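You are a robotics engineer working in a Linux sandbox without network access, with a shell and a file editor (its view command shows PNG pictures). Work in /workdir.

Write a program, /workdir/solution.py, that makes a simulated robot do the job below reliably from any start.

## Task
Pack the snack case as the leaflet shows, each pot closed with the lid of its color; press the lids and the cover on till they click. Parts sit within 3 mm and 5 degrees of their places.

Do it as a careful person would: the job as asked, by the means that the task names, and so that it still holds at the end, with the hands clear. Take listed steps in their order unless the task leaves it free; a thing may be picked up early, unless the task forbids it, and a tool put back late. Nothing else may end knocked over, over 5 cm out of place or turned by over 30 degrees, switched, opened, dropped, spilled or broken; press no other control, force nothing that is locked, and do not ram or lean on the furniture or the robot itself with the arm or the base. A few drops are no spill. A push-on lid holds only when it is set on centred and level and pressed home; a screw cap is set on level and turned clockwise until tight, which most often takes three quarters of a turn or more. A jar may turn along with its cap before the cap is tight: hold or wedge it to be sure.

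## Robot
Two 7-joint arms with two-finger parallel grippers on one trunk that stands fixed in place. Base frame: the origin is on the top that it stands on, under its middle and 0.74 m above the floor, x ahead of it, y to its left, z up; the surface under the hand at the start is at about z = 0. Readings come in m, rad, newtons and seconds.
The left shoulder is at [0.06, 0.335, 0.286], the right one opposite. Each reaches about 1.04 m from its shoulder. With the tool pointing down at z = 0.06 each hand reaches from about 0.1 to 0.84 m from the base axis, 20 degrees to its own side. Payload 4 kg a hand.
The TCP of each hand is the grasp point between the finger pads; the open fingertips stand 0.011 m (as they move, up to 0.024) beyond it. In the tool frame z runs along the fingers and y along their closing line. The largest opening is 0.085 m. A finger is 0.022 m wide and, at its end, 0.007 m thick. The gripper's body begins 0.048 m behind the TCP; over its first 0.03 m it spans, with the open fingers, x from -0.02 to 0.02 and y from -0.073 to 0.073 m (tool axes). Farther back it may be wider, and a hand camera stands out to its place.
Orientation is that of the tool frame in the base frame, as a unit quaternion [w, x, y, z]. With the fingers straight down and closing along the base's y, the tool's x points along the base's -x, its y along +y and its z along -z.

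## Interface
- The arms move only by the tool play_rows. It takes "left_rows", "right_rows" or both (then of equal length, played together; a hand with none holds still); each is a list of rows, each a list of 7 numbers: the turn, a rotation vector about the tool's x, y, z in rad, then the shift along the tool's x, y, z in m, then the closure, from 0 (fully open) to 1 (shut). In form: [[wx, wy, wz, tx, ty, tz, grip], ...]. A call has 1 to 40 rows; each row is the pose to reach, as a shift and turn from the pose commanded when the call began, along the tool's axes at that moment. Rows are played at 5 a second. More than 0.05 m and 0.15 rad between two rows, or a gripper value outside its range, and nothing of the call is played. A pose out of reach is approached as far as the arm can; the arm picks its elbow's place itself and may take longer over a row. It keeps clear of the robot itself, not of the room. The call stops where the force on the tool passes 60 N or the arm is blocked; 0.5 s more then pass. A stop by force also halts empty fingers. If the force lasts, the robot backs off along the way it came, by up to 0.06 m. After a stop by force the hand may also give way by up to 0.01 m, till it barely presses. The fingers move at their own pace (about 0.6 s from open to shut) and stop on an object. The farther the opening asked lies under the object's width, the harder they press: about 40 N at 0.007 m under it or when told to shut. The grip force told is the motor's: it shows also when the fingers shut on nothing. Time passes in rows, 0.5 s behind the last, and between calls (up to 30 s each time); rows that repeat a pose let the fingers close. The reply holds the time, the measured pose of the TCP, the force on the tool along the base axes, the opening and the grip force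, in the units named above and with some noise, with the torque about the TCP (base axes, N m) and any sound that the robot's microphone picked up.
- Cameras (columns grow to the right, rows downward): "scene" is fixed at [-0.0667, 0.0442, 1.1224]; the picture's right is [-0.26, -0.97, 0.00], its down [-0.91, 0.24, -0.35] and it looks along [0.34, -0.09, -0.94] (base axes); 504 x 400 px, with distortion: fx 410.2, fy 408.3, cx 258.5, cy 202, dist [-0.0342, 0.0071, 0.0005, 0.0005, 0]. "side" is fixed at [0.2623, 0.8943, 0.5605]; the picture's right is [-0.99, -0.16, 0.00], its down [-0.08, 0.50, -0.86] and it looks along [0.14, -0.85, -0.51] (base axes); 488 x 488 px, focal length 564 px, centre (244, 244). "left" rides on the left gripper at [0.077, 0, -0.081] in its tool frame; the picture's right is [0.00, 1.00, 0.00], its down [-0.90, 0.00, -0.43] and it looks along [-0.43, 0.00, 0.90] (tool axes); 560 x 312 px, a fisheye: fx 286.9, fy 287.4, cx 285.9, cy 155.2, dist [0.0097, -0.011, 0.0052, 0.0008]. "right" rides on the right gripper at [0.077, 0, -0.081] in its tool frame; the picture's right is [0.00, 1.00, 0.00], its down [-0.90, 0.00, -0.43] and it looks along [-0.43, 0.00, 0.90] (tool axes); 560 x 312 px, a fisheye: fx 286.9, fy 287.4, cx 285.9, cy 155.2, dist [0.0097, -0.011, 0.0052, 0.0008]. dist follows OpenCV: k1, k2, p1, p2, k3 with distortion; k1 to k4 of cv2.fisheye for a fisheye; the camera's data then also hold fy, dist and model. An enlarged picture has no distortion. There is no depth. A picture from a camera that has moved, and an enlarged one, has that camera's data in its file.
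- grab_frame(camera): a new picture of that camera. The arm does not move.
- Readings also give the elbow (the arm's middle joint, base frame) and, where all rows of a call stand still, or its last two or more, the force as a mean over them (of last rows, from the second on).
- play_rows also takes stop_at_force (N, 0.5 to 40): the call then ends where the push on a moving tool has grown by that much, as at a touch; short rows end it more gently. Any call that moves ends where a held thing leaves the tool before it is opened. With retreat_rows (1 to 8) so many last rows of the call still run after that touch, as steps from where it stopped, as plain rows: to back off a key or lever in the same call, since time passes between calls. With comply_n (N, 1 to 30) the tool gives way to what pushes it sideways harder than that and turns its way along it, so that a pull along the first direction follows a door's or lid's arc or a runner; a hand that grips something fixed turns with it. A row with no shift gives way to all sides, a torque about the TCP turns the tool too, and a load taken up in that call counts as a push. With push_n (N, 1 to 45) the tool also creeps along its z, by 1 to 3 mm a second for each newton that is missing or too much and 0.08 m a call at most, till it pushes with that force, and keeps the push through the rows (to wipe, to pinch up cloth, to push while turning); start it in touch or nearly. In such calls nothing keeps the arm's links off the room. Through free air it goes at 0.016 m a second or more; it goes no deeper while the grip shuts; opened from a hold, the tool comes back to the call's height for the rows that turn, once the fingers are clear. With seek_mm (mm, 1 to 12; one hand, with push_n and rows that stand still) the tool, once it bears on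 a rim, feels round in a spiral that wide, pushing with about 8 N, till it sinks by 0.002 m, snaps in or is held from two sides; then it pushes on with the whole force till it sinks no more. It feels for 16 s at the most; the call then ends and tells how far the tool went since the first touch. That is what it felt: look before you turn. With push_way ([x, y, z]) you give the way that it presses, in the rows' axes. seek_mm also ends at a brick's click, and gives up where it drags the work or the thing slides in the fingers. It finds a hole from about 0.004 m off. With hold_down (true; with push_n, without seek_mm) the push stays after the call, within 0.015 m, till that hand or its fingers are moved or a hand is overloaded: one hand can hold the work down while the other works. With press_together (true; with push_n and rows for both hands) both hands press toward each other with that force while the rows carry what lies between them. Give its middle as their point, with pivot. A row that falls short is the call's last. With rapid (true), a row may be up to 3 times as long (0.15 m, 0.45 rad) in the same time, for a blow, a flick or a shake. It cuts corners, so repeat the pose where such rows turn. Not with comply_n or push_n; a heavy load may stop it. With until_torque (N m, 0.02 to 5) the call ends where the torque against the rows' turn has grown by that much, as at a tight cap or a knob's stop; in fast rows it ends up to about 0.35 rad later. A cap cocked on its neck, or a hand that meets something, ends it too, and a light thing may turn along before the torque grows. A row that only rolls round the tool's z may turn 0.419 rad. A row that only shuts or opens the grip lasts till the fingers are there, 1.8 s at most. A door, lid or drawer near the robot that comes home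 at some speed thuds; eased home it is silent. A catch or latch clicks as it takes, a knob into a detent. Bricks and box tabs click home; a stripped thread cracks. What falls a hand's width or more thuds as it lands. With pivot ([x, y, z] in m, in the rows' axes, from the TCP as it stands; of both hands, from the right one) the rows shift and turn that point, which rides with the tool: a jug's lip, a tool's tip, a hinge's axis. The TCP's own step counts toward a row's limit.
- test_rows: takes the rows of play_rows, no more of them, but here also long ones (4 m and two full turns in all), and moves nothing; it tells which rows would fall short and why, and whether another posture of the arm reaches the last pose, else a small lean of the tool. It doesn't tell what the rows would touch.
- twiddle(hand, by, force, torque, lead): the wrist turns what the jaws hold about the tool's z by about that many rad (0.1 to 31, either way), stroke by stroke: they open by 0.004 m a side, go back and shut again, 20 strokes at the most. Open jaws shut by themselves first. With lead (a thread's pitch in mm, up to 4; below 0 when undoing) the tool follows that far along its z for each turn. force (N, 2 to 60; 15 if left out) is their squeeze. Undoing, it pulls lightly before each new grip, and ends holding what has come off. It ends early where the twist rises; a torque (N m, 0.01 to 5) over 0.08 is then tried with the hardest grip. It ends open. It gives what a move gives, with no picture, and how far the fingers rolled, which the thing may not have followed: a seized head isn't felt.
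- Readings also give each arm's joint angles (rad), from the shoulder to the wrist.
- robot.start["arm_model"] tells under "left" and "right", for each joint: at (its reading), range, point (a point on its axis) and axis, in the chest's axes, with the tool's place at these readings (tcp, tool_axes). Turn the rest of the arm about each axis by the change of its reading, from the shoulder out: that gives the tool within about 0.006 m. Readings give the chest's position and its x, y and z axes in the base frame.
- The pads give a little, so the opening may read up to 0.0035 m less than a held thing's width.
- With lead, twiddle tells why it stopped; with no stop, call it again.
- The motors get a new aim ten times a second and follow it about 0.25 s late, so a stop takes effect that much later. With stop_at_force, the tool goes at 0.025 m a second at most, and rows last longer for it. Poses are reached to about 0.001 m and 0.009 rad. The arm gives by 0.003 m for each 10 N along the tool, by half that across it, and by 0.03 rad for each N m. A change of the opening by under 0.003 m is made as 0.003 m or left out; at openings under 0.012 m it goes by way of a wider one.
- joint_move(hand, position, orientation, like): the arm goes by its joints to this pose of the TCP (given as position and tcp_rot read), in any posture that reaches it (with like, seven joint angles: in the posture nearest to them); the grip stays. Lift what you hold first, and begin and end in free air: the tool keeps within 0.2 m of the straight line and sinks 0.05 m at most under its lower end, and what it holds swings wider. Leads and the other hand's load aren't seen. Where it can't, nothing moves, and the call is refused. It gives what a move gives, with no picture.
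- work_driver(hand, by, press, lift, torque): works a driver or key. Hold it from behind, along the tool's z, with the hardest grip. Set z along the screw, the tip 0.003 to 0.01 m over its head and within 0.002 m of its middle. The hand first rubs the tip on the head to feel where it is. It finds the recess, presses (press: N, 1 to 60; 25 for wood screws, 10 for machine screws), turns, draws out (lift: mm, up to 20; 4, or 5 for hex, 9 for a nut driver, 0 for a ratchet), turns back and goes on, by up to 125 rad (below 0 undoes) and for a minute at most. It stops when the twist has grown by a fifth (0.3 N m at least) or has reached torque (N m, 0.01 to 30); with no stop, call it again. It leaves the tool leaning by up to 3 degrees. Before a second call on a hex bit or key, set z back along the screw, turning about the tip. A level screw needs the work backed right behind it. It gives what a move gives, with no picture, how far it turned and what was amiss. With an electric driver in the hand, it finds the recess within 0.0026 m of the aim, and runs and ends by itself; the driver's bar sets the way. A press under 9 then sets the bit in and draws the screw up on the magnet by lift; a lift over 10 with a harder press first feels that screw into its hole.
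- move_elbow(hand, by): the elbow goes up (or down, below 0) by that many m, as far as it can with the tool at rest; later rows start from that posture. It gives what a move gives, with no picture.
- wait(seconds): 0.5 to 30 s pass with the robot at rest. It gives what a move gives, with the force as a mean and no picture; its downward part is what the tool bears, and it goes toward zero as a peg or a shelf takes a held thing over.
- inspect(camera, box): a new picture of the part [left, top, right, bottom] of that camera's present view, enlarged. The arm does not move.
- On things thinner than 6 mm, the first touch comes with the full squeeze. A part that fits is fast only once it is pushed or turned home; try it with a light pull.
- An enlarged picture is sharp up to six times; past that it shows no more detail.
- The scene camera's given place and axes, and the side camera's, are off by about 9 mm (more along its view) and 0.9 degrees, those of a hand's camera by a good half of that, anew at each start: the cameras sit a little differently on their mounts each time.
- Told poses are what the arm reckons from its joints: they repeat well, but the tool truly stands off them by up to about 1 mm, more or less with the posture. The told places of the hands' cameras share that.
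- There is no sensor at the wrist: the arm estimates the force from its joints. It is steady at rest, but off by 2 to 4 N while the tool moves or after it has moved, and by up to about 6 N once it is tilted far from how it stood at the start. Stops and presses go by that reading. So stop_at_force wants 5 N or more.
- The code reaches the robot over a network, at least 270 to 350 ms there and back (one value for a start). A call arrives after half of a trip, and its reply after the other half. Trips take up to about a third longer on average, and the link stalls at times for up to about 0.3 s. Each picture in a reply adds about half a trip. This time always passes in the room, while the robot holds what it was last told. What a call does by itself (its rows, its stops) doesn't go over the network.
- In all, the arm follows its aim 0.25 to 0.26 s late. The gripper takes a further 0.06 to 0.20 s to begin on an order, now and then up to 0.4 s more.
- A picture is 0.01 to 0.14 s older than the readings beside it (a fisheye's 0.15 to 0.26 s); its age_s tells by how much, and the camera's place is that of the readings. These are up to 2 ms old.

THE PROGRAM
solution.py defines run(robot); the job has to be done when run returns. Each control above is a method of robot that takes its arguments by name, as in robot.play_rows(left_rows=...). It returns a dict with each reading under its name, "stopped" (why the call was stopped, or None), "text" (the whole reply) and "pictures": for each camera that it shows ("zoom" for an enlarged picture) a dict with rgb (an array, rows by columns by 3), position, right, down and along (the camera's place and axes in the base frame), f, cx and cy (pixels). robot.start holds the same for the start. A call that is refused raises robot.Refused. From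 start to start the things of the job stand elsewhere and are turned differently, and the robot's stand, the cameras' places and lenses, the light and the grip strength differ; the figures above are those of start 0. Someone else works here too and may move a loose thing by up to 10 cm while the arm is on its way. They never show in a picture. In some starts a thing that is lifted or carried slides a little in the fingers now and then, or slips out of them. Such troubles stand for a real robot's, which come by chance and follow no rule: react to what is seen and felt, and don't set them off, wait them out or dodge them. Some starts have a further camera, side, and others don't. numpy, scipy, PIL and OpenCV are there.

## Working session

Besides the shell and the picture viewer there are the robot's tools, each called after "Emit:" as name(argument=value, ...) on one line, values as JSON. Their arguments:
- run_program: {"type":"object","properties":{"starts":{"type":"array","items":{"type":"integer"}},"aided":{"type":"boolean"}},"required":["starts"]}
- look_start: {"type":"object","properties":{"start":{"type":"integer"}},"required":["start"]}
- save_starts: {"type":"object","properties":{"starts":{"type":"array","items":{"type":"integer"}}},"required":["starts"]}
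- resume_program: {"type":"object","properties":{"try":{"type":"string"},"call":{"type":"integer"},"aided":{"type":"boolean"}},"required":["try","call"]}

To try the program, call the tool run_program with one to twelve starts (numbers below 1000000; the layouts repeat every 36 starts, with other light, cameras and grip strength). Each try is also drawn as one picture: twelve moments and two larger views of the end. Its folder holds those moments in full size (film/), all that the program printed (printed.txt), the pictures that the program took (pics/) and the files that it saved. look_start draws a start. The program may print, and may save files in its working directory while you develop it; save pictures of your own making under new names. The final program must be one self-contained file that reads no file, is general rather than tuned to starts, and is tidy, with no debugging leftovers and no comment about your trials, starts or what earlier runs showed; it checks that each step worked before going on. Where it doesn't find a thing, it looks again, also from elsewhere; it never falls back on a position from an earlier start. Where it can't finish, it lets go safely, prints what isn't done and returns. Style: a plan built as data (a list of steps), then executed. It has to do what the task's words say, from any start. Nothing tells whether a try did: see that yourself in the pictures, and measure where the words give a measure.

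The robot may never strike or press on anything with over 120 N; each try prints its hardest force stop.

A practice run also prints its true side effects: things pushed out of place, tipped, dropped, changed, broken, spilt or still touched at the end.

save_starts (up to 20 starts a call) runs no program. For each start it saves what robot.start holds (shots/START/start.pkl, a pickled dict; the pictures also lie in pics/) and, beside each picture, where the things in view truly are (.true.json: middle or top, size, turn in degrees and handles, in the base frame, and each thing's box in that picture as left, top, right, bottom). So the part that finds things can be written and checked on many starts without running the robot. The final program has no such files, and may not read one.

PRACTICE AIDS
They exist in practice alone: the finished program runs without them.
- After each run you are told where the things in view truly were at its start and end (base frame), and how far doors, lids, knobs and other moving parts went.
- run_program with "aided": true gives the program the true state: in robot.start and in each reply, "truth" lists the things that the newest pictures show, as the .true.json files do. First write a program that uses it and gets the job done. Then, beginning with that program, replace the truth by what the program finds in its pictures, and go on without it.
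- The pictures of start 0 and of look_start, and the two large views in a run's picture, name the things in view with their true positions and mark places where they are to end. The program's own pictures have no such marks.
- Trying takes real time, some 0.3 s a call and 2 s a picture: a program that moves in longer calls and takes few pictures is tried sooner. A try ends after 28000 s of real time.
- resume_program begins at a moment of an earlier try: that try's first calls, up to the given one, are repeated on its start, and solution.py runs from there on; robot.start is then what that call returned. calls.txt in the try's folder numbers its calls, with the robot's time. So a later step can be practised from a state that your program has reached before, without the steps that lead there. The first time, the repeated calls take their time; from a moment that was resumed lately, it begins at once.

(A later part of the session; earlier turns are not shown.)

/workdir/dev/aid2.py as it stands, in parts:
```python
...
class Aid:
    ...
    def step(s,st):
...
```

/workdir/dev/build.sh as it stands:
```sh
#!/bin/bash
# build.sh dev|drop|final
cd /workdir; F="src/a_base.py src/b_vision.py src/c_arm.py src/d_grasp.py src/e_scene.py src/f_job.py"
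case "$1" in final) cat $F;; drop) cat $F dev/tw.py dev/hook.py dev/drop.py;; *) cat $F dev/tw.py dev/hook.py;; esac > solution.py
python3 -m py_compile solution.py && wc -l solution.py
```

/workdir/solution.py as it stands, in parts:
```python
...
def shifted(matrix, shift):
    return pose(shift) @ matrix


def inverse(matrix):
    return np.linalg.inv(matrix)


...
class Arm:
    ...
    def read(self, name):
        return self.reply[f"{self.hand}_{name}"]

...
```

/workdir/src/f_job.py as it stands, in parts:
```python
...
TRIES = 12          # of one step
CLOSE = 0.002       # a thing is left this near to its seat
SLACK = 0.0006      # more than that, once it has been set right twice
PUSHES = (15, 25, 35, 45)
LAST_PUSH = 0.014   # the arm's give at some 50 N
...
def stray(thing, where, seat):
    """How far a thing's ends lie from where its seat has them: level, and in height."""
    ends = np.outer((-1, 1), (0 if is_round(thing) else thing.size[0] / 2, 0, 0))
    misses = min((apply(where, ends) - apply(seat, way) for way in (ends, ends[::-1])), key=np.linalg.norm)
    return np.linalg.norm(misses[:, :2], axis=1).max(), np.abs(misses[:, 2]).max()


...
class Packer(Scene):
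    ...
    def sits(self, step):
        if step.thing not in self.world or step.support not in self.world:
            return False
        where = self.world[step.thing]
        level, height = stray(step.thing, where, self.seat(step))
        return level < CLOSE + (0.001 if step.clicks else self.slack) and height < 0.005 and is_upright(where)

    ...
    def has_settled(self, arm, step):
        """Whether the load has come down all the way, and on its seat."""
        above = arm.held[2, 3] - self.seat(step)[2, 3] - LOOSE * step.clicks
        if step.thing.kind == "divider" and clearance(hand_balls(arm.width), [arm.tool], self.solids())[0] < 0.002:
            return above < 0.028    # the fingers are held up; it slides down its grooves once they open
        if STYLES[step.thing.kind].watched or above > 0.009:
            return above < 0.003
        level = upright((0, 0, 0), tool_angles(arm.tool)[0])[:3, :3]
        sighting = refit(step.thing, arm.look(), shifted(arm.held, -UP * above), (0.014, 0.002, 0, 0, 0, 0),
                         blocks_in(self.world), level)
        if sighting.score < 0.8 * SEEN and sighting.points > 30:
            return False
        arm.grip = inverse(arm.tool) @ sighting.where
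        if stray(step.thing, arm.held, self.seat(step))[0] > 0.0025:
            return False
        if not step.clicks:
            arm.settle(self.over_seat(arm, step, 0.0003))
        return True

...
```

```bash
cd /workdir/dev && cat ed.py && cat > e.py <<'E'
from ed import *
import re
p='/workdir/src/f_job.py'; s=open(p).read()
def rep(a,b):
    global s
    assert s.count(a)==1,a
    s=s.replace(a,b)
rep("""CLOSE = 0.002       # a thing is left this near to its seat
SLACK = 0.0006      # more than that, once it has been set right twice
""","""CLOSE = 0.0018      # a thing is left this near to its seat
SLACK = 0.0005      # more than that, once it has been set right twice
PLAY = 0.0012       # more than that, for a lid or the cover that is yet to be pressed on
""")
rep("(0.001 if step.clicks else self.slack)","(PLAY if step.clicks else self.slack)")
rep("""        arm.grip = inverse(arm.tool) @ sighting.where
        if stray(step.thing, arm.held""","""        across = (sighting.where - arm.held)[:3, 3] @ level[:, 1]     # it cannot slide this way in the fingers
        arm.grip = inverse(arm.tool) @ shifted(sighting.where, -across * level[:, 1])
        if stray(step.thing, arm.held""")
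open(p,'w').write(s)
E
python3 e.py && cd .. && dev/build.sh final && diff solution.py dev/final_051.py; awk 'length>120' solution.py
```

```text
def sub(path, old, new):
    path='/workdir/'+path
    s=open(path).read(); assert s.count(old)==1,(path,old,s.count(old)); open(path,'w').write(s.replace(old,new))
def between(path, a, b, new):
    path='/workdir/'+path
    s=open(path).read(); assert s.count(a)==1,(a,s.count(a)); i=s.index(a); j=s.index(b,i+1) if b else len(s); open(path,'w').write(s[:i]+new+s[j:])
2211 solution.py
1698,1700c1698,1699
< CLOSE = 0.0018      # a thing is left this near to its seat
< SLACK = 0.0005      # more than that, once it has been set right twice
< PLAY = 0.0012       # more than that, for a lid or the cover that is yet to be pressed on
---
> CLOSE = 0.002       # a thing is left this near to its seat
> SLACK = 0.0006      # more than that, once it has been set right twice
1749c1748
<         return level < CLOSE + (PLAY if step.clicks else self.slack) and height < 0.005 and is_upright(where)
---
>         return level < CLOSE + (0.001 if step.clicks else self.slack) and height < 0.005 and is_upright(where)
2101,2102c2100
<         across = (sighting.where - arm.held)[:3, 3] @ level[:, 1]     # it cannot slide this way in the fingers
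<         arm.grip = inverse(arm.tool) @ shifted(sighting.where, -across * level[:, 1])
---
>         arm.grip = inverse(arm.tool) @ sighting.where
```

Emit:
run_program(starts=[146,147,148,149,150,151,152,153,154,155,156,157])

```text
start 146: the program ran to its end; ended at 724 s after 424 calls; force stops 0; side effects: none; picture: runs/053_start146/film.png
truly, at the start (base frame, m): snack case middle [0.355, -0.04, 0.028], turned -90.0 degrees; long divider middle [0.295, -0.346, 0.03], turned -96.0 degrees; short divider middle [0.255, -0.342, 0.03], turned -96.0 degrees; short divider middle [0.215, -0.338, 0.03], turned -96.0 degrees; red dip pot middle [0.331, 0.251, 0.023], turned -91.0 degrees; yellow dip pot middle [0.213, -0.019, 0.018], turned -82.0 degrees; blue dip pot middle [0.376, 0.333, 0.023], turned -132.0 degrees; raisin box middle [0.496, 0.022, 0.011], turned 81.0 degrees; mini cracker pack middle [0.503, 0.338, 0.015], turned -62.0 degrees; oat bite pack middle [0.603, 0.43, 0.01], turned -32.0 degrees; red dip pot lid middle [0.166, 0.271, 0.006], turned 122.0 degrees; yellow dip pot lid middle [0.41, 0.242, 0.011], turned 158.0 degrees; blue dip pot lid middle [0.22, 0.141, 0.011], turned 131.0 degrees; snack case cover middle [0.403, -0.357, 0.02], turned -96.0 degrees; leaflet middle [0.64, -0.062, 0.133], turned -89.0 degrees; white tray middle [0.331, 0.251, 0.006], turned -91.0 degrees
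truly, at the end (base frame, m): snack case middle [0.355, -0.04, 0.028], turned -90.0 degrees; long divider middle [0.356, -0.04, 0.027], turned -90.0 degrees; short divider middle [0.356, 0.0, 0.027], turned -180.0 degrees; short divider middle [0.356, -0.08, 0.027], turned 0.0 degrees; red dip pot middle [0.397, 0.042, 0.024], turned -46.0 degrees; yellow dip pot middle [0.316, -0.041, 0.024], turned -112.0 degrees; blue dip pot middle [0.395, -0.121, 0.024], turned 78.0 degrees; raisin box middle [0.315, 0.041, 0.017], turned -90.0 degrees; mini cracker pack middle [0.396, -0.039, 0.021], turned -90.0 degrees; oat bite pack middle [0.315, -0.12, 0.016], turned -90.0 degrees; red dip pot lid middle [0.397, 0.042, 0.041], turned 62.0 degrees; yellow dip pot lid middle [0.316, -0.041, 0.041], turned 24.0 degrees; blue dip pot lid middle [0.395, -0.121, 0.041], turned -18.0 degrees; snack case cover middle [0.355, -0.04, 0.063], turned -90.0 degrees; white tray middle [0.34, -0.35, 0.012], turned -96.0 degrees

start 147: the program ran to its end; ended at 952 s after 498 calls; force stops 0; side effects: none; picture: runs/053_start147/film.png
truly, at the start (base frame, m): snack case middle [0.355, -0.04, 0.028], turned -90.0 degrees; long divider middle [0.303, -0.33, 0.03], turned -87.0 degrees; short divider middle [0.263, -0.332, 0.03], turned -87.0 degrees; short divider middle [0.223, -0.334, 0.03], turned -87.0 degrees; red dip pot middle [0.365, 0.25, 0.023], turned -88.0 degrees; yellow dip pot middle [0.102, 0.139, 0.018], turned 2.0 degrees; blue dip pot middle [0.362, 0.335, 0.023], turned -88.0 degrees; raisin box middle [0.48, 0.206, 0.016], turned 101.0 degrees; mini cracker pack middle [0.23, -0.004, 0.015], turned 96.0 degrees; oat bite pack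 middle [0.483, 0.438, 0.01], turned 158.0 degrees; red dip pot lid middle [0.337, 0.438, 0.006], turned 22.0 degrees; yellow dip pot lid middle [0.254, 0.356, 0.011], turned -136.0 degrees; blue dip pot lid middle [0.335, 0.174, 0.011], turned 127.0 degrees; snack case cover middle [0.411, -0.323, 0.02], turned -87.0 degrees; leaflet middle [0.641, -0.079, 0.133], turned -91.0 degrees; white tray middle [0.365, 0.25, 0.006], turned -88.0 degrees
truly, at the end (base frame, m): snack case middle [0.355, -0.04, 0.028], turned -90.0 degrees; long divider middle [0.354, -0.04, 0.027], turned -90.0 degrees; short divider middle [0.355, 0.0, 0.027], turned 180.0 degrees; short divider middle [0.355, -0.08, 0.027], turned 180.0 degrees; red dip pot middle [0.395, 0.04, 0.024], turned -132.0 degrees; yellow dip pot middle [0.315, -0.04, 0.024], turned -43.0 degrees; blue dip pot middle [0.395, -0.12, 0.024], turned 108.0 degrees; raisin box middle [0.313, 0.041, 0.017], turned -91.0 degrees; mini cracker pack middle [0.395, -0.039, 0.021], turned -90.0 degrees; oat bite pack middle [0.314, -0.12, 0.016], turned -90.0 degrees; red dip pot lid middle [0.395, 0.04, 0.041], turned 82.0 degrees; yellow dip pot lid middle [0.315, -0.04, 0.041], turned -119.0 degrees; blue dip pot lid middle [0.395, -0.12, 0.041], turned 37.0 degrees; snack case cover middle [0.355, -0.04, 0.063], turned -90.0 degrees; white tray middle [0.348, -0.327, 0.012], turned -87.0 degrees
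yellow lid: the yellow lid is not where it was
yellow lid: the yellow lid is not where it was
yellow lid: the yellow lid is not where it was
yellow lid: it has slipped out

start 148: the program ran to its end; ended at 741 s after 405 calls; force stops 0; side effects: none; picture: runs/053_start148/film.png
truly, at the start (base frame, m): snack case middle [0.377, -0.141, 0.028], turned -88.0 degrees; long divider middle [0.313, -0.427, 0.03], turned -92.0 degrees; short divider middle [0.273, -0.425, 0.03], turned -92.0 degrees; short divider middle [0.233, -0.424, 0.03], turned -92.0 degrees; red dip pot middle [0.345, 0.155, 0.023], turned -90.0 degrees; yellow dip pot middle [0.237, -0.065, 0.018], turned 43.0 degrees; blue dip pot middle [0.308, 0.063, 0.023], turned 80.0 degrees; raisin box middle [0.433, 0.07, 0.016], turned -85.0 degrees; mini cracker pack middle [0.513, 0.125, 0.015], turned 12.0 degrees; oat bite pack middle [0.285, 0.365, 0.01], turned -24.0 degrees; red dip pot lid middle [0.556, 0.227, 0.006], turned 86.0 degrees; yellow dip pot lid middle [0.237, 0.216, 0.011], turned -77.0 degrees; blue dip pot lid middle [0.13, 0.072, 0.006], turned -162.0 degrees; snack case cover middle [0.422, -0.43, 0.02], turned -92.0 degrees; white tray middle [0.345, 0.155, 0.006], turned -90.0 degrees; leaflet middle [0.643, -0.178, 0.133], turned -88.0 degrees
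truly, at the end (base frame, m): snack case middle [0.378, -0.141, 0.028], turned -88.0 degrees; long divider middle [0.378, -0.141, 0.027], turned -89.0 degrees; short divider middle [0.378, -0.181, 0.027], turned -179.0 degrees; short divider middle [0.376, -0.101, 0.027], turned 1.0 degrees; red dip pot middle [0.415, -0.058, 0.024], turned -88.0 degrees; yellow dip pot middle [0.336, -0.143, 0.024], turned 15.0 degrees; blue dip pot middle [0.419, -0.22, 0.024], turned -38.0 degrees; raisin box middle [0.336, -0.062, 0.017], turned -89.0 degrees; mini cracker pack middle [0.418, -0.14, 0.021], turned -89.0 degrees; oat bite pack middle [0.339, -0.223, 0.016], turned -89.0 degrees; red dip pot lid middle [0.415, -0.058, 0.041], turned 42.0 degrees; yellow dip pot lid middle [0.336, -0.143, 0.041], turned -31.0 degrees; blue dip pot lid middle [0.419, -0.22, 0.041], turned 155.0 degrees; snack case cover middle [0.378, -0.141, 0.063], turned -88.0 degrees; white tray middle [0.358, -0.428, 0.012], turned -92.0 degrees

start 149: the program ran to its end; ended at 723 s after 402 calls; force stops 0; side effects: none; picture: runs/053_start149/film.png
truly, at the start (base frame, m): snack case middle [0.334, 0.006, 0.028], turned -95.0 degrees; long divider middle [0.3, -0.299, 0.03], turned -93.0 degrees; short divider middle [0.26, -0.297, 0.03], turned -93.0 degrees; short divider middle [0.22, -0.295, 0.03], turned -93.0 degrees; red dip pot middle [0.345, 0.305, 0.023], turned -90.0 degrees; yellow dip pot middle [0.616, 0.274, 0.018], turned 58.0 degrees; blue dip pot middle [0.251, 0.321, 0.023], turned 95.0 degrees; raisin box middle [0.53, 0.249, 0.011], turned -8.0 degrees; mini cracker pack middle [0.449, 0.406, 0.02], turned -136.0 degrees; oat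 bite pack middle [0.365, 0.199, 0.015], turned -81.0 degrees; red dip pot lid middle [0.16, 0.275, 0.006], turned -106.0 degrees; yellow dip pot lid middle [0.087, 0.105, 0.006], turned 23.0 degrees; blue dip pot lid middle [0.17, 0.11, 0.006], turned -12.0 degrees; snack case cover middle [0.409, -0.304, 0.02], turned -93.0 degrees; white tray middle [0.345, 0.305, 0.006], turned -90.0 degrees; leaflet middle [0.638, -0.002, 0.133], turned -88.0 degrees
truly, at the end (base frame, m): snack case middle [0.334, 0.007, 0.028], turned -95.0 degrees; long divider middle [0.334, 0.007, 0.027], turned -95.0 degrees; short divider middle [0.337, 0.047, 0.027], turned -5.0 degrees; short divider middle [0.33, -0.033, 0.027], turned -5.0 degrees; red dip pot middle [0.38, 0.083, 0.024], turned -65.0 degrees; yellow dip pot middle [0.293, 0.009, 0.024], turned -112.0 degrees; blue dip pot middle [0.367, -0.077, 0.024], turned 30.0 degrees; raisin box middle [0.3, 0.091, 0.017], turned -95.0 degrees; mini cracker pack middle [0.374, 0.004, 0.021], turned -95.0 degrees; oat bite pack middle [0.286, -0.07, 0.016], turned -95.0 degrees; red dip pot lid middle [0.38, 0.083, 0.041], turned -80.0 degrees; yellow dip pot lid middle [0.293, 0.009, 0.041], turned 33.0 degrees; blue dip pot lid middle [0.367, -0.077, 0.041], turned 29.0 degrees; snack case cover middle [0.334, 0.007, 0.063], turned -95.0 degrees; white tray middle [0.345, -0.301, 0.012], turned -93.0 degrees

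start 150: the program ran to its end; ended at 1032 s after 554 calls; force stops 0; side effects: none; picture: runs/053_start150/film.png
truly, at the start (base frame, m): snack case middle [0.348, -0.017, 0.028], turned -91.0 degrees; long divider middle [0.306, -0.305, 0.03], turned -88.0 degrees; short divider middle [0.266, -0.306, 0.03], turned -88.0 degrees; short divider middle [0.226, -0.307, 0.03], turned -88.0 degrees; red dip pot middle [0.346, 0.303, 0.023], turned -90.0 degrees; yellow dip pot middle [0.145, 0.231, 0.018], turned 178.0 degrees; blue dip pot middle [0.345, 0.388, 0.023], turned -90.0 degrees; raisin box middle [0.573, 0.292, 0.011], turned 112.0 degrees; mini cracker pack middle [0.068, 0.223, 0.015], turned 70.0 degrees; oat bite pack middle [0.46, 0.517, 0.01], turned -137.0 degrees; red dip pot lid middle [0.141, 0.427, 0.006], turned 2.0 degrees; yellow dip pot lid middle [0.445, 0.379, 0.011], turned -33.0 degrees; blue dip pot lid middle [0.147, -0.095, 0.006], turned -53.0 degrees; snack case cover middle [0.415, -0.302, 0.02], turned -88.0 degrees; leaflet middle [0.635, 0.01, 0.133], turned -90.0 degrees; white tray middle [0.346, 0.303, 0.006], turned -90.0 degrees
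truly, at the end (base frame, m): snack case middle [0.348, -0.018, 0.028], turned -92.0 degrees; long divider middle [0.348, -0.018, 0.027], turned -92.0 degrees; short divider middle [0.35, 0.022, 0.027], turned 178.0 degrees; short divider middle [0.348, -0.058, 0.027], turned 178.0 degrees; red dip pot middle [0.391, 0.062, 0.024], turned -77.0 degrees; yellow dip pot middle [0.308, -0.018, 0.024], turned 131.0 degrees; blue dip pot middle [0.387, -0.098, 0.024], turned 88.0 degrees; raisin box middle [0.31, 0.063, 0.017], turned -92.0 degrees; mini cracker pack middle [0.389, -0.018, 0.021], turned -91.0 degrees; oat bite pack middle [0.307, -0.097, 0.016], turned -91.0 degrees; red dip pot lid middle [0.391, 0.062, 0.041], turned -180.0 degrees; yellow dip pot lid middle [0.308, -0.018, 0.041], turned 10.0 degrees; blue dip pot lid middle [0.387, -0.098, 0.041], turned 174.0 degrees; snack case cover middle [0.348, -0.018, 0.063], turned -92.0 degrees; white tray middle [0.351, -0.304, 0.012], turned -88.0 degrees
red pot: the red pot is not where it was

start 151: the program ran to its end; ended at 908 s after 478 calls; force stops 0; side effects: none; picture: runs/053_start151/film.png
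truly, at the start (base frame, m): snack case middle [0.362, -0.08, 0.028], turned -89.0 degrees; long divider middle [0.297, -0.387, 0.03], turned -86.0 degrees; short divider middle [0.257, -0.39, 0.03], turned -86.0 degrees; short divider middle [0.217, -0.393, 0.03], turned -86.0 degrees; red dip pot middle [0.345, 0.205, 0.023], turned -90.0 degrees; yellow dip pot middle [0.433, 0.138, 0.023], turned -114.0 degrees; blue dip pot middle [0.368, 0.297, 0.023], turned -117.0 degrees; raisin box middle [0.489, 0.005, 0.011], turned -107.0 degrees; mini cracker pack middle [0.588, 0.165, 0.015], turned 94.0 degrees; oat bite pack middle [0.526, 0.395, 0.01], turned -162.0 degrees; red dip pot lid middle [0.048, 0.141, 0.006], turned -160.0 degrees; yellow dip pot lid middle [0.179, -0.066, 0.006], turned -74.0 degrees; blue dip pot lid middle [0.263, 0.197, 0.011], turned 131.0 degrees; snack case cover middle [0.405, -0.379, 0.02], turned -86.0 degrees; leaflet middle [0.637, -0.113, 0.133], turned -89.0 degrees; white tray middle [0.345, 0.205, 0.006], turned -90.0 degrees
truly, at the end (base frame, m): snack case middle [0.363, -0.08, 0.028], turned -89.0 degrees; long divider middle [0.363, -0.08, 0.027], turned -89.0 degrees; short divider middle [0.363, -0.04, 0.027], turned 1.0 degrees; short divider middle [0.364, -0.12, 0.027], turned -179.0 degrees; red dip pot middle [0.4, 0.0, 0.024], turned -58.0 degrees; yellow dip pot middle [0.323, -0.081, 0.024], turned 124.0 degrees; blue dip pot middle [0.405, -0.16, 0.024], turned 108.0 degrees; raisin box middle [0.321, -0.001, 0.017], turned -89.0 degrees; mini cracker pack middle [0.403, -0.081, 0.021], turned -89.0 degrees; oat bite pack middle [0.324, -0.16, 0.016], turned -89.0 degrees; red dip pot lid middle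 [0.4, 0.0, 0.041], turned -129.0 degrees; yellow dip pot lid middle [0.323, -0.081, 0.041], turned -118.0 degrees; blue dip pot lid middle [0.405, -0.16, 0.041], turned 177.0 degrees; snack case cover middle [0.363, -0.08, 0.063], turned -89.0 degrees; white tray middle [0.342, -0.384, 0.012], turned -86.0 degrees
yellow pot: the yellow pot is not where it was

start 152: the program ran to its end; ended at 754 s after 420 calls; force stops 0; side effects: none; picture: runs/053_start152/film.png
truly, at the start (base frame, m): snack case middle [0.324, -0.007, 0.028], turned -96.0 degrees; long divider middle [0.248, -0.306, 0.03], turned -96.0 degrees; short divider middle [0.208, -0.302, 0.03], turned -96.0 degrees; short divider middle [0.169, -0.298, 0.03], turned -96.0 degrees; red dip pot middle [0.295, 0.305, 0.023], turned -90.0 degrees; yellow dip pot middle [0.123, -0.053, 0.018], turned -63.0 degrees; blue dip pot middle [0.206, 0.346, 0.023], turned 36.0 degrees; raisin box middle [0.498, 0.326, 0.011], turned -72.0 degrees; mini cracker pack middle [-0.048, 0.108, 0.015], turned -164.0 degrees; oat bite pack middle [0.576, 0.268, 0.01], turned -115.0 degrees; red dip pot lid middle [0.49, 0.433, 0.006], turned -72.0 degrees; yellow dip pot lid middle [0.164, 0.091, 0.006], turned 152.0 degrees; blue dip pot lid middle [0.199, 0.249, 0.011], turned -97.0 degrees; snack case cover middle [0.357, -0.318, 0.02], turned -96.0 degrees; leaflet middle [0.593, -0.018, 0.133], turned -89.0 degrees; white tray middle [0.295, 0.305, 0.006], turned -90.0 degrees
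truly, at the end (base frame, m): snack case middle [0.324, -0.007, 0.028], turned -96.0 degrees; long divider middle [0.325, -0.007, 0.027], turned -96.0 degrees; short divider middle [0.329, 0.033, 0.027], turned -6.0 degrees; short divider middle [0.321, -0.047, 0.027], turned 174.0 degrees; red dip pot middle [0.373, 0.069, 0.024], turned 174.0 degrees; yellow dip pot middle [0.283, -0.003, 0.024], turned -25.0 degrees; blue dip pot middle [0.356, -0.091, 0.024], turned -166.0 degrees; raisin box middle [0.292, 0.077, 0.017], turned -96.0 degrees; mini cracker pack middle [0.365, -0.012, 0.021], turned -96.0 degrees; oat bite pack middle [0.276, -0.085, 0.016], turned -96.0 degrees; red dip pot lid middle [0.373, 0.069, 0.041], turned -33.0 degrees; yellow dip pot lid middle [0.283, -0.003, 0.041], turned -169.0 degrees; blue dip pot lid middle [0.356, -0.091, 0.041], turned -149.0 degrees; snack case cover middle [0.324, -0.007, 0.063], turned -96.0 degrees; white tray middle [0.293, -0.311, 0.012], turned -96.0 degrees

start 153: the program ran to its end; ended at 965 s after 548 calls; force stops 0; side effects: none; picture: runs/053_start153/film.png
truly, at the start (base frame, m): snack case middle [0.343, 0.011, 0.028], turned -90.0 degrees; long divider middle [0.308, -0.29, 0.03], turned -87.0 degrees; short divider middle [0.268, -0.292, 0.03], turned -87.0 degrees; short divider middle [0.228, -0.294, 0.03], turned -87.0 degrees; red dip pot middle [0.345, 0.305, 0.023], turned -90.0 degrees; yellow dip pot middle [0.376, 0.398, 0.023], turned -170.0 degrees; blue dip pot middle [0.502, 0.504, 0.018], turned -146.0 degrees; raisin box middle [0.181, 0.083, 0.011], turned -19.0 degrees; mini cracker pack middle [0.132, 0.179, 0.015], turned 82.0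 degrees; oat bite pack middle [0.374, 0.502, 0.01], turned -53.0 degrees; red dip pot lid middle [0.541, 0.393, 0.006], turned 77.0 degrees; yellow dip pot lid middle [0.26, 0.305, 0.011], turned 90.0 degrees; blue dip pot lid middle [0.169, 0.293, 0.006], turned 53.0 degrees; snack case cover middle [0.417, -0.284, 0.02], turned -87.0 degrees; leaflet middle [0.64, 0.012, 0.133], turned -90.0 degrees; white tray middle [0.345, 0.305, 0.006], turned -90.0 degrees
truly, at the end (base frame, m): snack case middle [0.343, 0.011, 0.028], turned -90.0 degrees; long divider middle [0.344, 0.01, 0.027], turned -90.0 degrees; short divider middle [0.344, 0.05, 0.027], turned 180.0 degrees; short divider middle [0.343, -0.03, 0.027], turned 180.0 degrees; red dip pot middle [0.383, 0.092, 0.024], turned -60.0 degrees; yellow dip pot middle [0.303, 0.01, 0.024], turned -110.0 degrees; blue dip pot middle [0.383, -0.069, 0.024], turned 169.0 degrees; raisin box middle [0.304, 0.091, 0.017], turned -90.0 degrees; mini cracker pack middle [0.384, 0.01, 0.021], turned -90.0 degrees; oat bite pack middle [0.304, -0.07, 0.016], turned -90.0 degrees; red dip pot lid middle [0.383, 0.092, 0.041], turned 1.0 degrees; yellow dip pot lid middle [0.303, 0.01, 0.041], turned 150.0 degrees; blue dip pot lid middle [0.383, -0.069, 0.041], turned 128.0 degrees; snack case cover middle [0.343, 0.011, 0.063], turned -90.0 degrees; white tray middle [0.353, -0.287, 0.012], turned -87.0 degrees
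second short divider: the left arm was held up on its way
second short divider: the left arm was held up on its way
second short divider: the left arm was held up on its way
blue lid: the right arm was held up on its way
oat bite pack: something is in its way
oat bite pack: it has slipped out
cover: it has slipped out

start 154: the program ran to its end; ended at 716 s after 406 calls; force stops 0; side effects: none; picture: runs/053_start154/film.png
truly, at the start (base frame, m): snack case middle [0.361, -0.093, 0.028], turned -85.0 degrees; long divider middle [0.293, -0.385, 0.03], turned -89.0 degrees; short divider middle [0.253, -0.386, 0.03], turned -89.0 degrees; short divider middle [0.213, -0.387, 0.03], turned -89.0 degrees; red dip pot middle [0.345, 0.205, 0.023], turned -90.0 degrees; yellow dip pot middle [0.131, 0.145, 0.018], turned 129.0 degrees; blue dip pot middle [0.321, 0.282, 0.023], turned 162.0 degrees; raisin box middle [0.432, 0.287, 0.016], turned 176.0 degrees; mini cracker pack middle [0.295, 0.42, 0.015], turned -165.0 degrees; oat bite pack middle [0.201, -0.073, 0.01], turned 137.0 degrees; red dip pot lid middle [0.612, 0.288, 0.006], turned -25.0 degrees; yellow dip pot lid middle [0.137, 0.052, 0.006], turned 68.0 degrees; blue dip pot lid middle [0.234, 0.241, 0.011], turned 139.0 degrees; snack case cover middle [0.402, -0.383, 0.02], turned -89.0 degrees; leaflet middle [0.634, -0.056, 0.133], turned -92.0 degrees; white tray middle [0.345, 0.205, 0.006], turned -90.0 degrees
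truly, at the end (base frame, m): snack case middle [0.361, -0.093, 0.028], turned -85.0 degrees; long divider middle [0.362, -0.093, 0.027], turned -85.0 degrees; short divider middle [0.358, -0.053, 0.027], turned 5.0 degrees; short divider middle [0.365, -0.133, 0.027], turned 5.0 degrees; red dip pot middle [0.394, -0.009, 0.024], turned -115.0 degrees; yellow dip pot middle [0.321, -0.097, 0.024], turned 105.0 degrees; blue dip pot middle [0.409, -0.169, 0.024], turned 123.0 degrees; raisin box middle [0.314, -0.017, 0.017], turned -85.0 degrees; mini cracker pack middle [0.401, -0.088, 0.021], turned -85.0 degrees; oat bite pack middle [0.328, -0.177, 0.016], turned -85.0 degrees; red dip pot lid middle [0.394, -0.009, 0.041], turned 40.0 degrees; yellow dip pot lid middle [0.321, -0.097, 0.041], turned 133.0 degrees; blue dip pot lid middle [0.409, -0.169, 0.041], turned 10.0 degrees; snack case cover middle [0.361, -0.093, 0.063], turned -85.0 degrees; white tray middle [0.338, -0.384, 0.012], turned -89.0 degrees

start 155: the program ran to its end; ended at 733 s after 421 calls; force stops 0; side effects: none; picture: runs/053_start155/film.png
truly, at the start (base frame, m): snack case middle [0.331, -0.046, 0.028], turned -100.0 degrees; long divider middle [0.315, -0.358, 0.03], turned -89.0 degrees; short divider middle [0.275, -0.358, 0.03], turned -89.0 degrees; short divider middle [0.235, -0.359, 0.03], turned -89.0 degrees; red dip pot middle [0.345, 0.255, 0.023], turned -90.0 degrees; yellow dip pot middle [0.162, -0.112, 0.018], turned 142.0 degrees; blue dip pot middle [0.251, 0.255, 0.023], turned 92.0 degrees; raisin box middle [0.145, 0.244, 0.011], turned 57.0 degrees; mini cracker pack middle [0.305, 0.169, 0.02], turned 14.0 degrees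; oat bite pack middle [0.247, 0.458, 0.01], turned -46.0 degrees; red dip pot lid middle [0.178, 0.016, 0.006], turned -96.0 degrees; yellow dip pot lid middle [0.578, 0.326, 0.006], turned -25.0 degrees; blue dip pot lid middle [0.264, 0.351, 0.011], turned -67.0 degrees; snack case cover middle [0.424, -0.355, 0.02], turned -89.0 degrees; white tray middle [0.345, 0.255, 0.006], turned -90.0 degrees; leaflet middle [0.636, -0.024, 0.133], turned -90.0 degrees
truly, at the end (base frame, m): snack case middle [0.331, -0.046, 0.028], turned -100.0 degrees; long divider middle [0.331, -0.047, 0.027], turned -100.0 degrees; short divider middle [0.324, -0.086, 0.027], turned 170.0 degrees; short divider middle [0.337, -0.007, 0.027], turned -10.0 degrees; red dip pot middle [0.384, 0.025, 0.024], turned -116.0 degrees; yellow dip pot middle [0.291, -0.04, 0.024], turned 102.0 degrees; blue dip pot middle [0.356, -0.132, 0.024], turned 37.0 degrees; raisin box middle [0.305, 0.04, 0.017], turned -100.0 degrees; mini cracker pack middle [0.371, -0.053, 0.021], turned -100.0 degrees; oat bite pack middle [0.277, -0.119, 0.016], turned -101.0 degrees; red dip pot lid middle [0.384, 0.025, 0.041], turned -76.0 degrees; yellow dip pot lid middle [0.291, -0.04, 0.041], turned 10.0 degrees; blue dip pot lid middle [0.356, -0.132, 0.041], turned 13.0 degrees; snack case cover middle [0.331, -0.046, 0.063], turned -100.0 degrees; white tray middle [0.359, -0.356, 0.012], turned -89.0 degrees

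start 156: the program ran to its end; ended at 809 s after 422 calls; force stops 0; side effects: none; picture: runs/053_start156/film.png
truly, at the start (base frame, m): snack case middle [0.373, -0.086, 0.028], turned -93.0 degrees; long divider middle [0.298, -0.387, 0.03], turned -88.0 degrees; short divider middle [0.258, -0.389, 0.03], turned -88.0 degrees; short divider middle [0.218, -0.39, 0.03], turned -88.0 degrees; red dip pot middle [0.349, 0.199, 0.023], turned -89.0 degrees; yellow dip pot middle [0.221, -0.12, 0.018], turned -36.0 degrees; blue dip pot middle [0.351, 0.403, 0.018], turned -92.0 degrees; raisin box middle [0.284, 0.1, 0.016], turned 72.0 degrees; mini cracker pack middle [0.387, 0.114, 0.02], turned 17.0 degrees; oat bite pack middle [0.376, 0.284, 0.015], turned -5.0 degrees; red dip pot lid middle [0.436, 0.198, 0.011], turned 0.0 degrees; yellow dip pot lid middle [0.455, 0.278, 0.011], turned -90.0 degrees; blue dip pot lid middle [0.138, -0.018, 0.006], turned 67.0 degrees; snack case cover middle [0.407, -0.384, 0.02], turned -88.0 degrees; leaflet middle [0.635, -0.104, 0.133], turned -92.0 degrees; white tray middle [0.349, 0.199, 0.006], turned -89.0 degrees
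truly, at the end (base frame, m): snack case middle [0.373, -0.086, 0.028], turned -93.0 degrees; long divider middle [0.374, -0.086, 0.027], turned -93.0 degrees; short divider middle [0.375, -0.046, 0.027], turned -3.0 degrees; short divider middle [0.372, -0.126, 0.027], turned 177.0 degrees; red dip pot middle [0.418, -0.008, 0.024], turned -46.0 degrees; yellow dip pot middle [0.333, -0.085, 0.024], turned -84.0 degrees; blue dip pot middle [0.409, -0.169, 0.024], turned 85.0 degrees; raisin box middle [0.337, -0.003, 0.017], turned -93.0 degrees; mini cracker pack middle [0.414, -0.087, 0.021], turned -93.0 degrees; oat bite pack middle [0.329, -0.164, 0.016], turned -92.0 degrees; red dip pot lid middle [0.418, -0.008, 0.041], turned 43.0 degrees; yellow dip pot lid middle [0.333, -0.085, 0.041], turned -138.0 degrees; blue dip pot lid middle [0.409, -0.169, 0.041], turned 80.0 degrees; snack case cover middle [0.373, -0.086, 0.063], turned -93.0 degrees; white tray middle [0.344, -0.386, 0.012], turned -88.0 degrees
cracker pack: the cracker pack is not where it was

start 157: the program ran to its end; ended at 732 s after 407 calls; force stops 0; side effects: none; picture: runs/053_start157/film.png
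truly, at the start (base frame, m): snack case middle [0.355, -0.09, 0.028], turned -90.0 degrees; long divider middle [0.309, -0.407, 0.03], turned -93.0 degrees; short divider middle [0.269, -0.404, 0.03], turned -93.0 degrees; short divider middle [0.229, -0.402, 0.03], turned -93.0 degrees; red dip pot middle [0.345, 0.205, 0.023], turned -90.0 degrees; yellow dip pot middle [0.141, 0.156, 0.018], turned -171.0 degrees; blue dip pot middle [0.561, 0.209, 0.018], turned -168.0 degrees; raisin box middle [0.274, 0.221, 0.016], turned 141.0 degrees; mini cracker pack middle [0.495, 0.014, 0.015], turned -120.0 degrees; oat bite pack middle [0.486, 0.378, 0.01], turned 72.0 degrees; red dip pot lid middle [0.297, 0.419, 0.006], turned 122.0 degrees; yellow dip pot lid middle [0.423, 0.261, 0.011], turned -170.0 degrees; blue dip pot lid middle [0.135, -0.05, 0.006], turned 51.0 degrees; snack case cover middle [0.418, -0.413, 0.02], turned -93.0 degrees; leaflet middle [0.641, -0.11, 0.133], turned -91.0 degrees; white tray middle [0.345, 0.205, 0.006], turned -90.0 degrees
truly, at the end (base frame, m): snack case middle [0.355, -0.09, 0.028], turned -90.0 degrees; long divider middle [0.355, -0.09, 0.027], turned -90.0 degrees; short divider middle [0.355, -0.05, 0.027], turned 0.0 degrees; short divider middle [0.355, -0.131, 0.027], turned 180.0 degrees; red dip pot middle [0.395, -0.009, 0.024], turned -45.0 degrees; yellow dip pot middle [0.316, -0.091, 0.024], turned 160.0 degrees; blue dip pot middle [0.395, -0.17, 0.024], turned 72.0 degrees; raisin box middle [0.315, -0.009, 0.017], turned -90.0 degrees; mini cracker pack middle [0.395, -0.092, 0.021], turned -90.0 degrees; oat bite pack middle [0.315, -0.171, 0.016], turned -90.0 degrees; red dip pot lid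 middle [0.395, -0.009, 0.041], turned 16.0 degrees; yellow dip pot lid middle [0.316, -0.091, 0.041], turned 145.0 degrees; blue dip pot lid middle [0.395, -0.17, 0.041], turned 82.0 degrees; snack case cover middle [0.355, -0.09, 0.063], turned -90.0 degrees; white tray middle [0.354, -0.409, 0.012], turned -93.0 degrees
```

```bash
cd /workdir && cp solution.py dev/final_053.py && cat dev/ends.py && cat > dev/ends053.txt <<'E'
146 355 -40 -90 | 356 -40 356 0 356 -80 | 397 42 316 -41 395 -121 | 315 41 -90 396 -39 -90 315 -120 -90
147 355 -40 -90 | 354 -40 355 0 355 -80 | 395 40 315 -40 395 -120 | 313 41 -91 395 -39 -90 314 -120 -90
148 378 -141 -88.5 | 378 -141 378 -181 376 -101 | 415 -58 336 -143 419 -220 | 336 -62 -89 418 -140 -89 339 -223 -89
149 334 7 -95 | 334 7 337 47 330 -33 | 380 83 293 9 367 -77 | 300 91 -95 374 4 -95 286 -70 -95
150 348 -18 -91.5 | 348 -18 350 22 348 -58 | 391 62 308 -18 387 -98 | 310 63 -92 389 -18 -91 307 -97 -91
151 363 -80 -89 | 363 -80 363 -40 364 -120 | 400 0 323 -81 405 -160 | 321 -1 -89 403 -81 -89 324 -160 -89
152 324 -7 -96 | 325 -7 329 33 321 -47 | 373 69 283 -3 356 -91 | 292 77 -96 365 -12 -96 276 -85 -96
153 343 11 -90 | 344 10 344 50 343 -30 | 383 92 303 10 383 -69 | 304 91 -90 384 10 -90 304 -70 -90
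154 361 -93 -85 | 362 -93 358 -53 365 -133 | 394 -9 321 -97 409 -169 | 314 -17 -85 401 -88 -85 328 -177 -85
155 331 -46 -100 | 331 -47 324 -86 337 -7 | 384 25 291 -40 356 -132 | 305 40 -100 371 -53 -100 277 -119 -101
156 373 -86 -93 | 374 -86 375 -46 372 -126 | 418 -8 333 -85 409 -169 | 337 -3 -93 414 -87 -93 329 -164 -92
157 355 -90 -90 | 355 -90 355 -50 355 -131 | 395 -9 316 -91 395 -170 | 315 -9 -90 395 -92 -90 315 -171 -90
E
python3 dev/ends.py dev/ends053.txt; cat runs/053_start153/printed.txt; grep -n -i "stop\|block" runs/053_start153/calls.txt | head -60; head -5 runs/053_start153/calls.txt | cut -c1-300
```

```text
import sys,numpy as np,math
C,R=80.4,40.4; S=dict(long=(0,0),s1=(40,0),s2=(-40,0),red=(-C,R),yel=(0,-R),blue=(C,R),rais=(-C,-R),crac=(0,R),oat=(C,-R)); A=[]
for l in open(sys.argv[1]):
    a,b,c,d=[list(map(float,p.split())) for p in l.split('|')]; y=math.radians(a[3]); M=np.array([[math.cos(y),math.sin(y)],[-math.sin(y),math.cos(y)]])
    P=np.array(b+c+d[0:2]+d[3:5]+d[6:8]).reshape(-1,2); E=(P-a[1:3])@M.T-np.array(list(S.values())); A.append(E)
    print(int(a[0]),' '.join(f"{k} {np.hypot(*e):.1f}" for k,e in zip(S,E)),'turn',max(abs(np.array(d[2::3])-a[3])))
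A=np.array(A); print('mean',dict(zip(S,np.round(A.mean(0),1).tolist()))); print('sd',dict(zip(S,np.round(A.std(0),1).tolist())))
146 long 1.0 s1 80.0 s2 80.0 red 2.3 yel 1.7 blue 0.7 rais 0.7 crac 1.2 oat 0.6 turn 0.0
147 long 1.0 s1 80.0 s2 80.0 red 0.6 yel 0.4 blue 0.6 rais 1.7 crac 1.1 oat 0.7 turn 1.0
148 long 0.0 s1 1.0 s2 1.0 red 2.0 yel 1.9 blue 1.5 rais 0.6 crac 0.4 oat 0.9 turn 0.5
149 long 0.0 s1 80.1 s2 80.2 red 1.4 yel 1.7 blue 0.5 rais 0.9 crac 0.6 oat 0.9 turn 0.0
150 long 0.0 s1 80.0 s2 80.0 red 0.9 yel 1.1 blue 1.6 rais 0.5 crac 1.2 oat 1.5 turn 0.5
151 long 0.0 s1 80.0 s2 80.0 red 2.3 yel 0.5 blue 0.4 rais 0.7 crac 1.7 oat 1.1 turn 0.0
152 long 1.0 s1 80.3 s2 80.1 red 0.5 yel 0.9 blue 0.3 rais 0.3 crac 1.1 oat 2.3 turn 0.0
153 long 1.4 s1 79.0 s2 81.0 red 0.7 yel 1.1 blue 0.6 rais 1.5 crac 1.2 oat 1.5 turn 0.0
154 long 1.0 s1 80.1 s2 80.2 red 0.5 yel 0.5 blue 0.9 rais 0.6 crac 1.5 oat 0.5 turn 0.0
155 long 1.0 s1 0.6 s2 1.0 red 1.4 yel 1.0 blue 0.8 rais 0.3 crac 0.2 oat 0.9 turn 1.0
156 long 1.0 s1 80.0 s2 80.0 red 0.5 yel 1.2 blue 0.6 rais 0.6 crac 1.3 oat 0.6 turn 1.0
157 long 0.0 s1 80.0 s2 81.0 red 0.7 yel 1.7 blue 0.6 rais 0.7 crac 2.0 oat 0.7 turn 0.0
mean {'long': [0.2, 0.3], 's1': [-66.6, 0.3], 's2': [66.9, 0.2], 'red': [-0.2, -0.3], 'yel': [0.8, 0.2], 'blue': [-0.2, -0.2], 'rais': [0.0, 0.0], 'crac': [-0.1, 0.1], 'oat': [0.3, 0.3]}
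sd {'long': [0.4, 0.6], 's1': [29.9, 0.6], 's2': [29.8, 0.7], 'red': [0.9, 0.9], 'yel': [0.4, 0.8], 'blue': [0.6, 0.6], 'rais': [0.5, 0.7], 'crac': [1.1, 0.5], 'oat': [0.8, 0.7]}
second short divider: the left arm was held up on its way
second short divider: the left arm was held up on its way
second short divider: the left arm was held up on its way
blue lid: the right arm was held up on its way
oat bite pack: something is in its way
oat bite pack: it has slipped out
cover: it has slipped out
1 0.2 s test_rows
2 0.6 s test_rows
3 9.1 s play_rows
4 9.5 s test_rows
5 13.6 s play_rows
```

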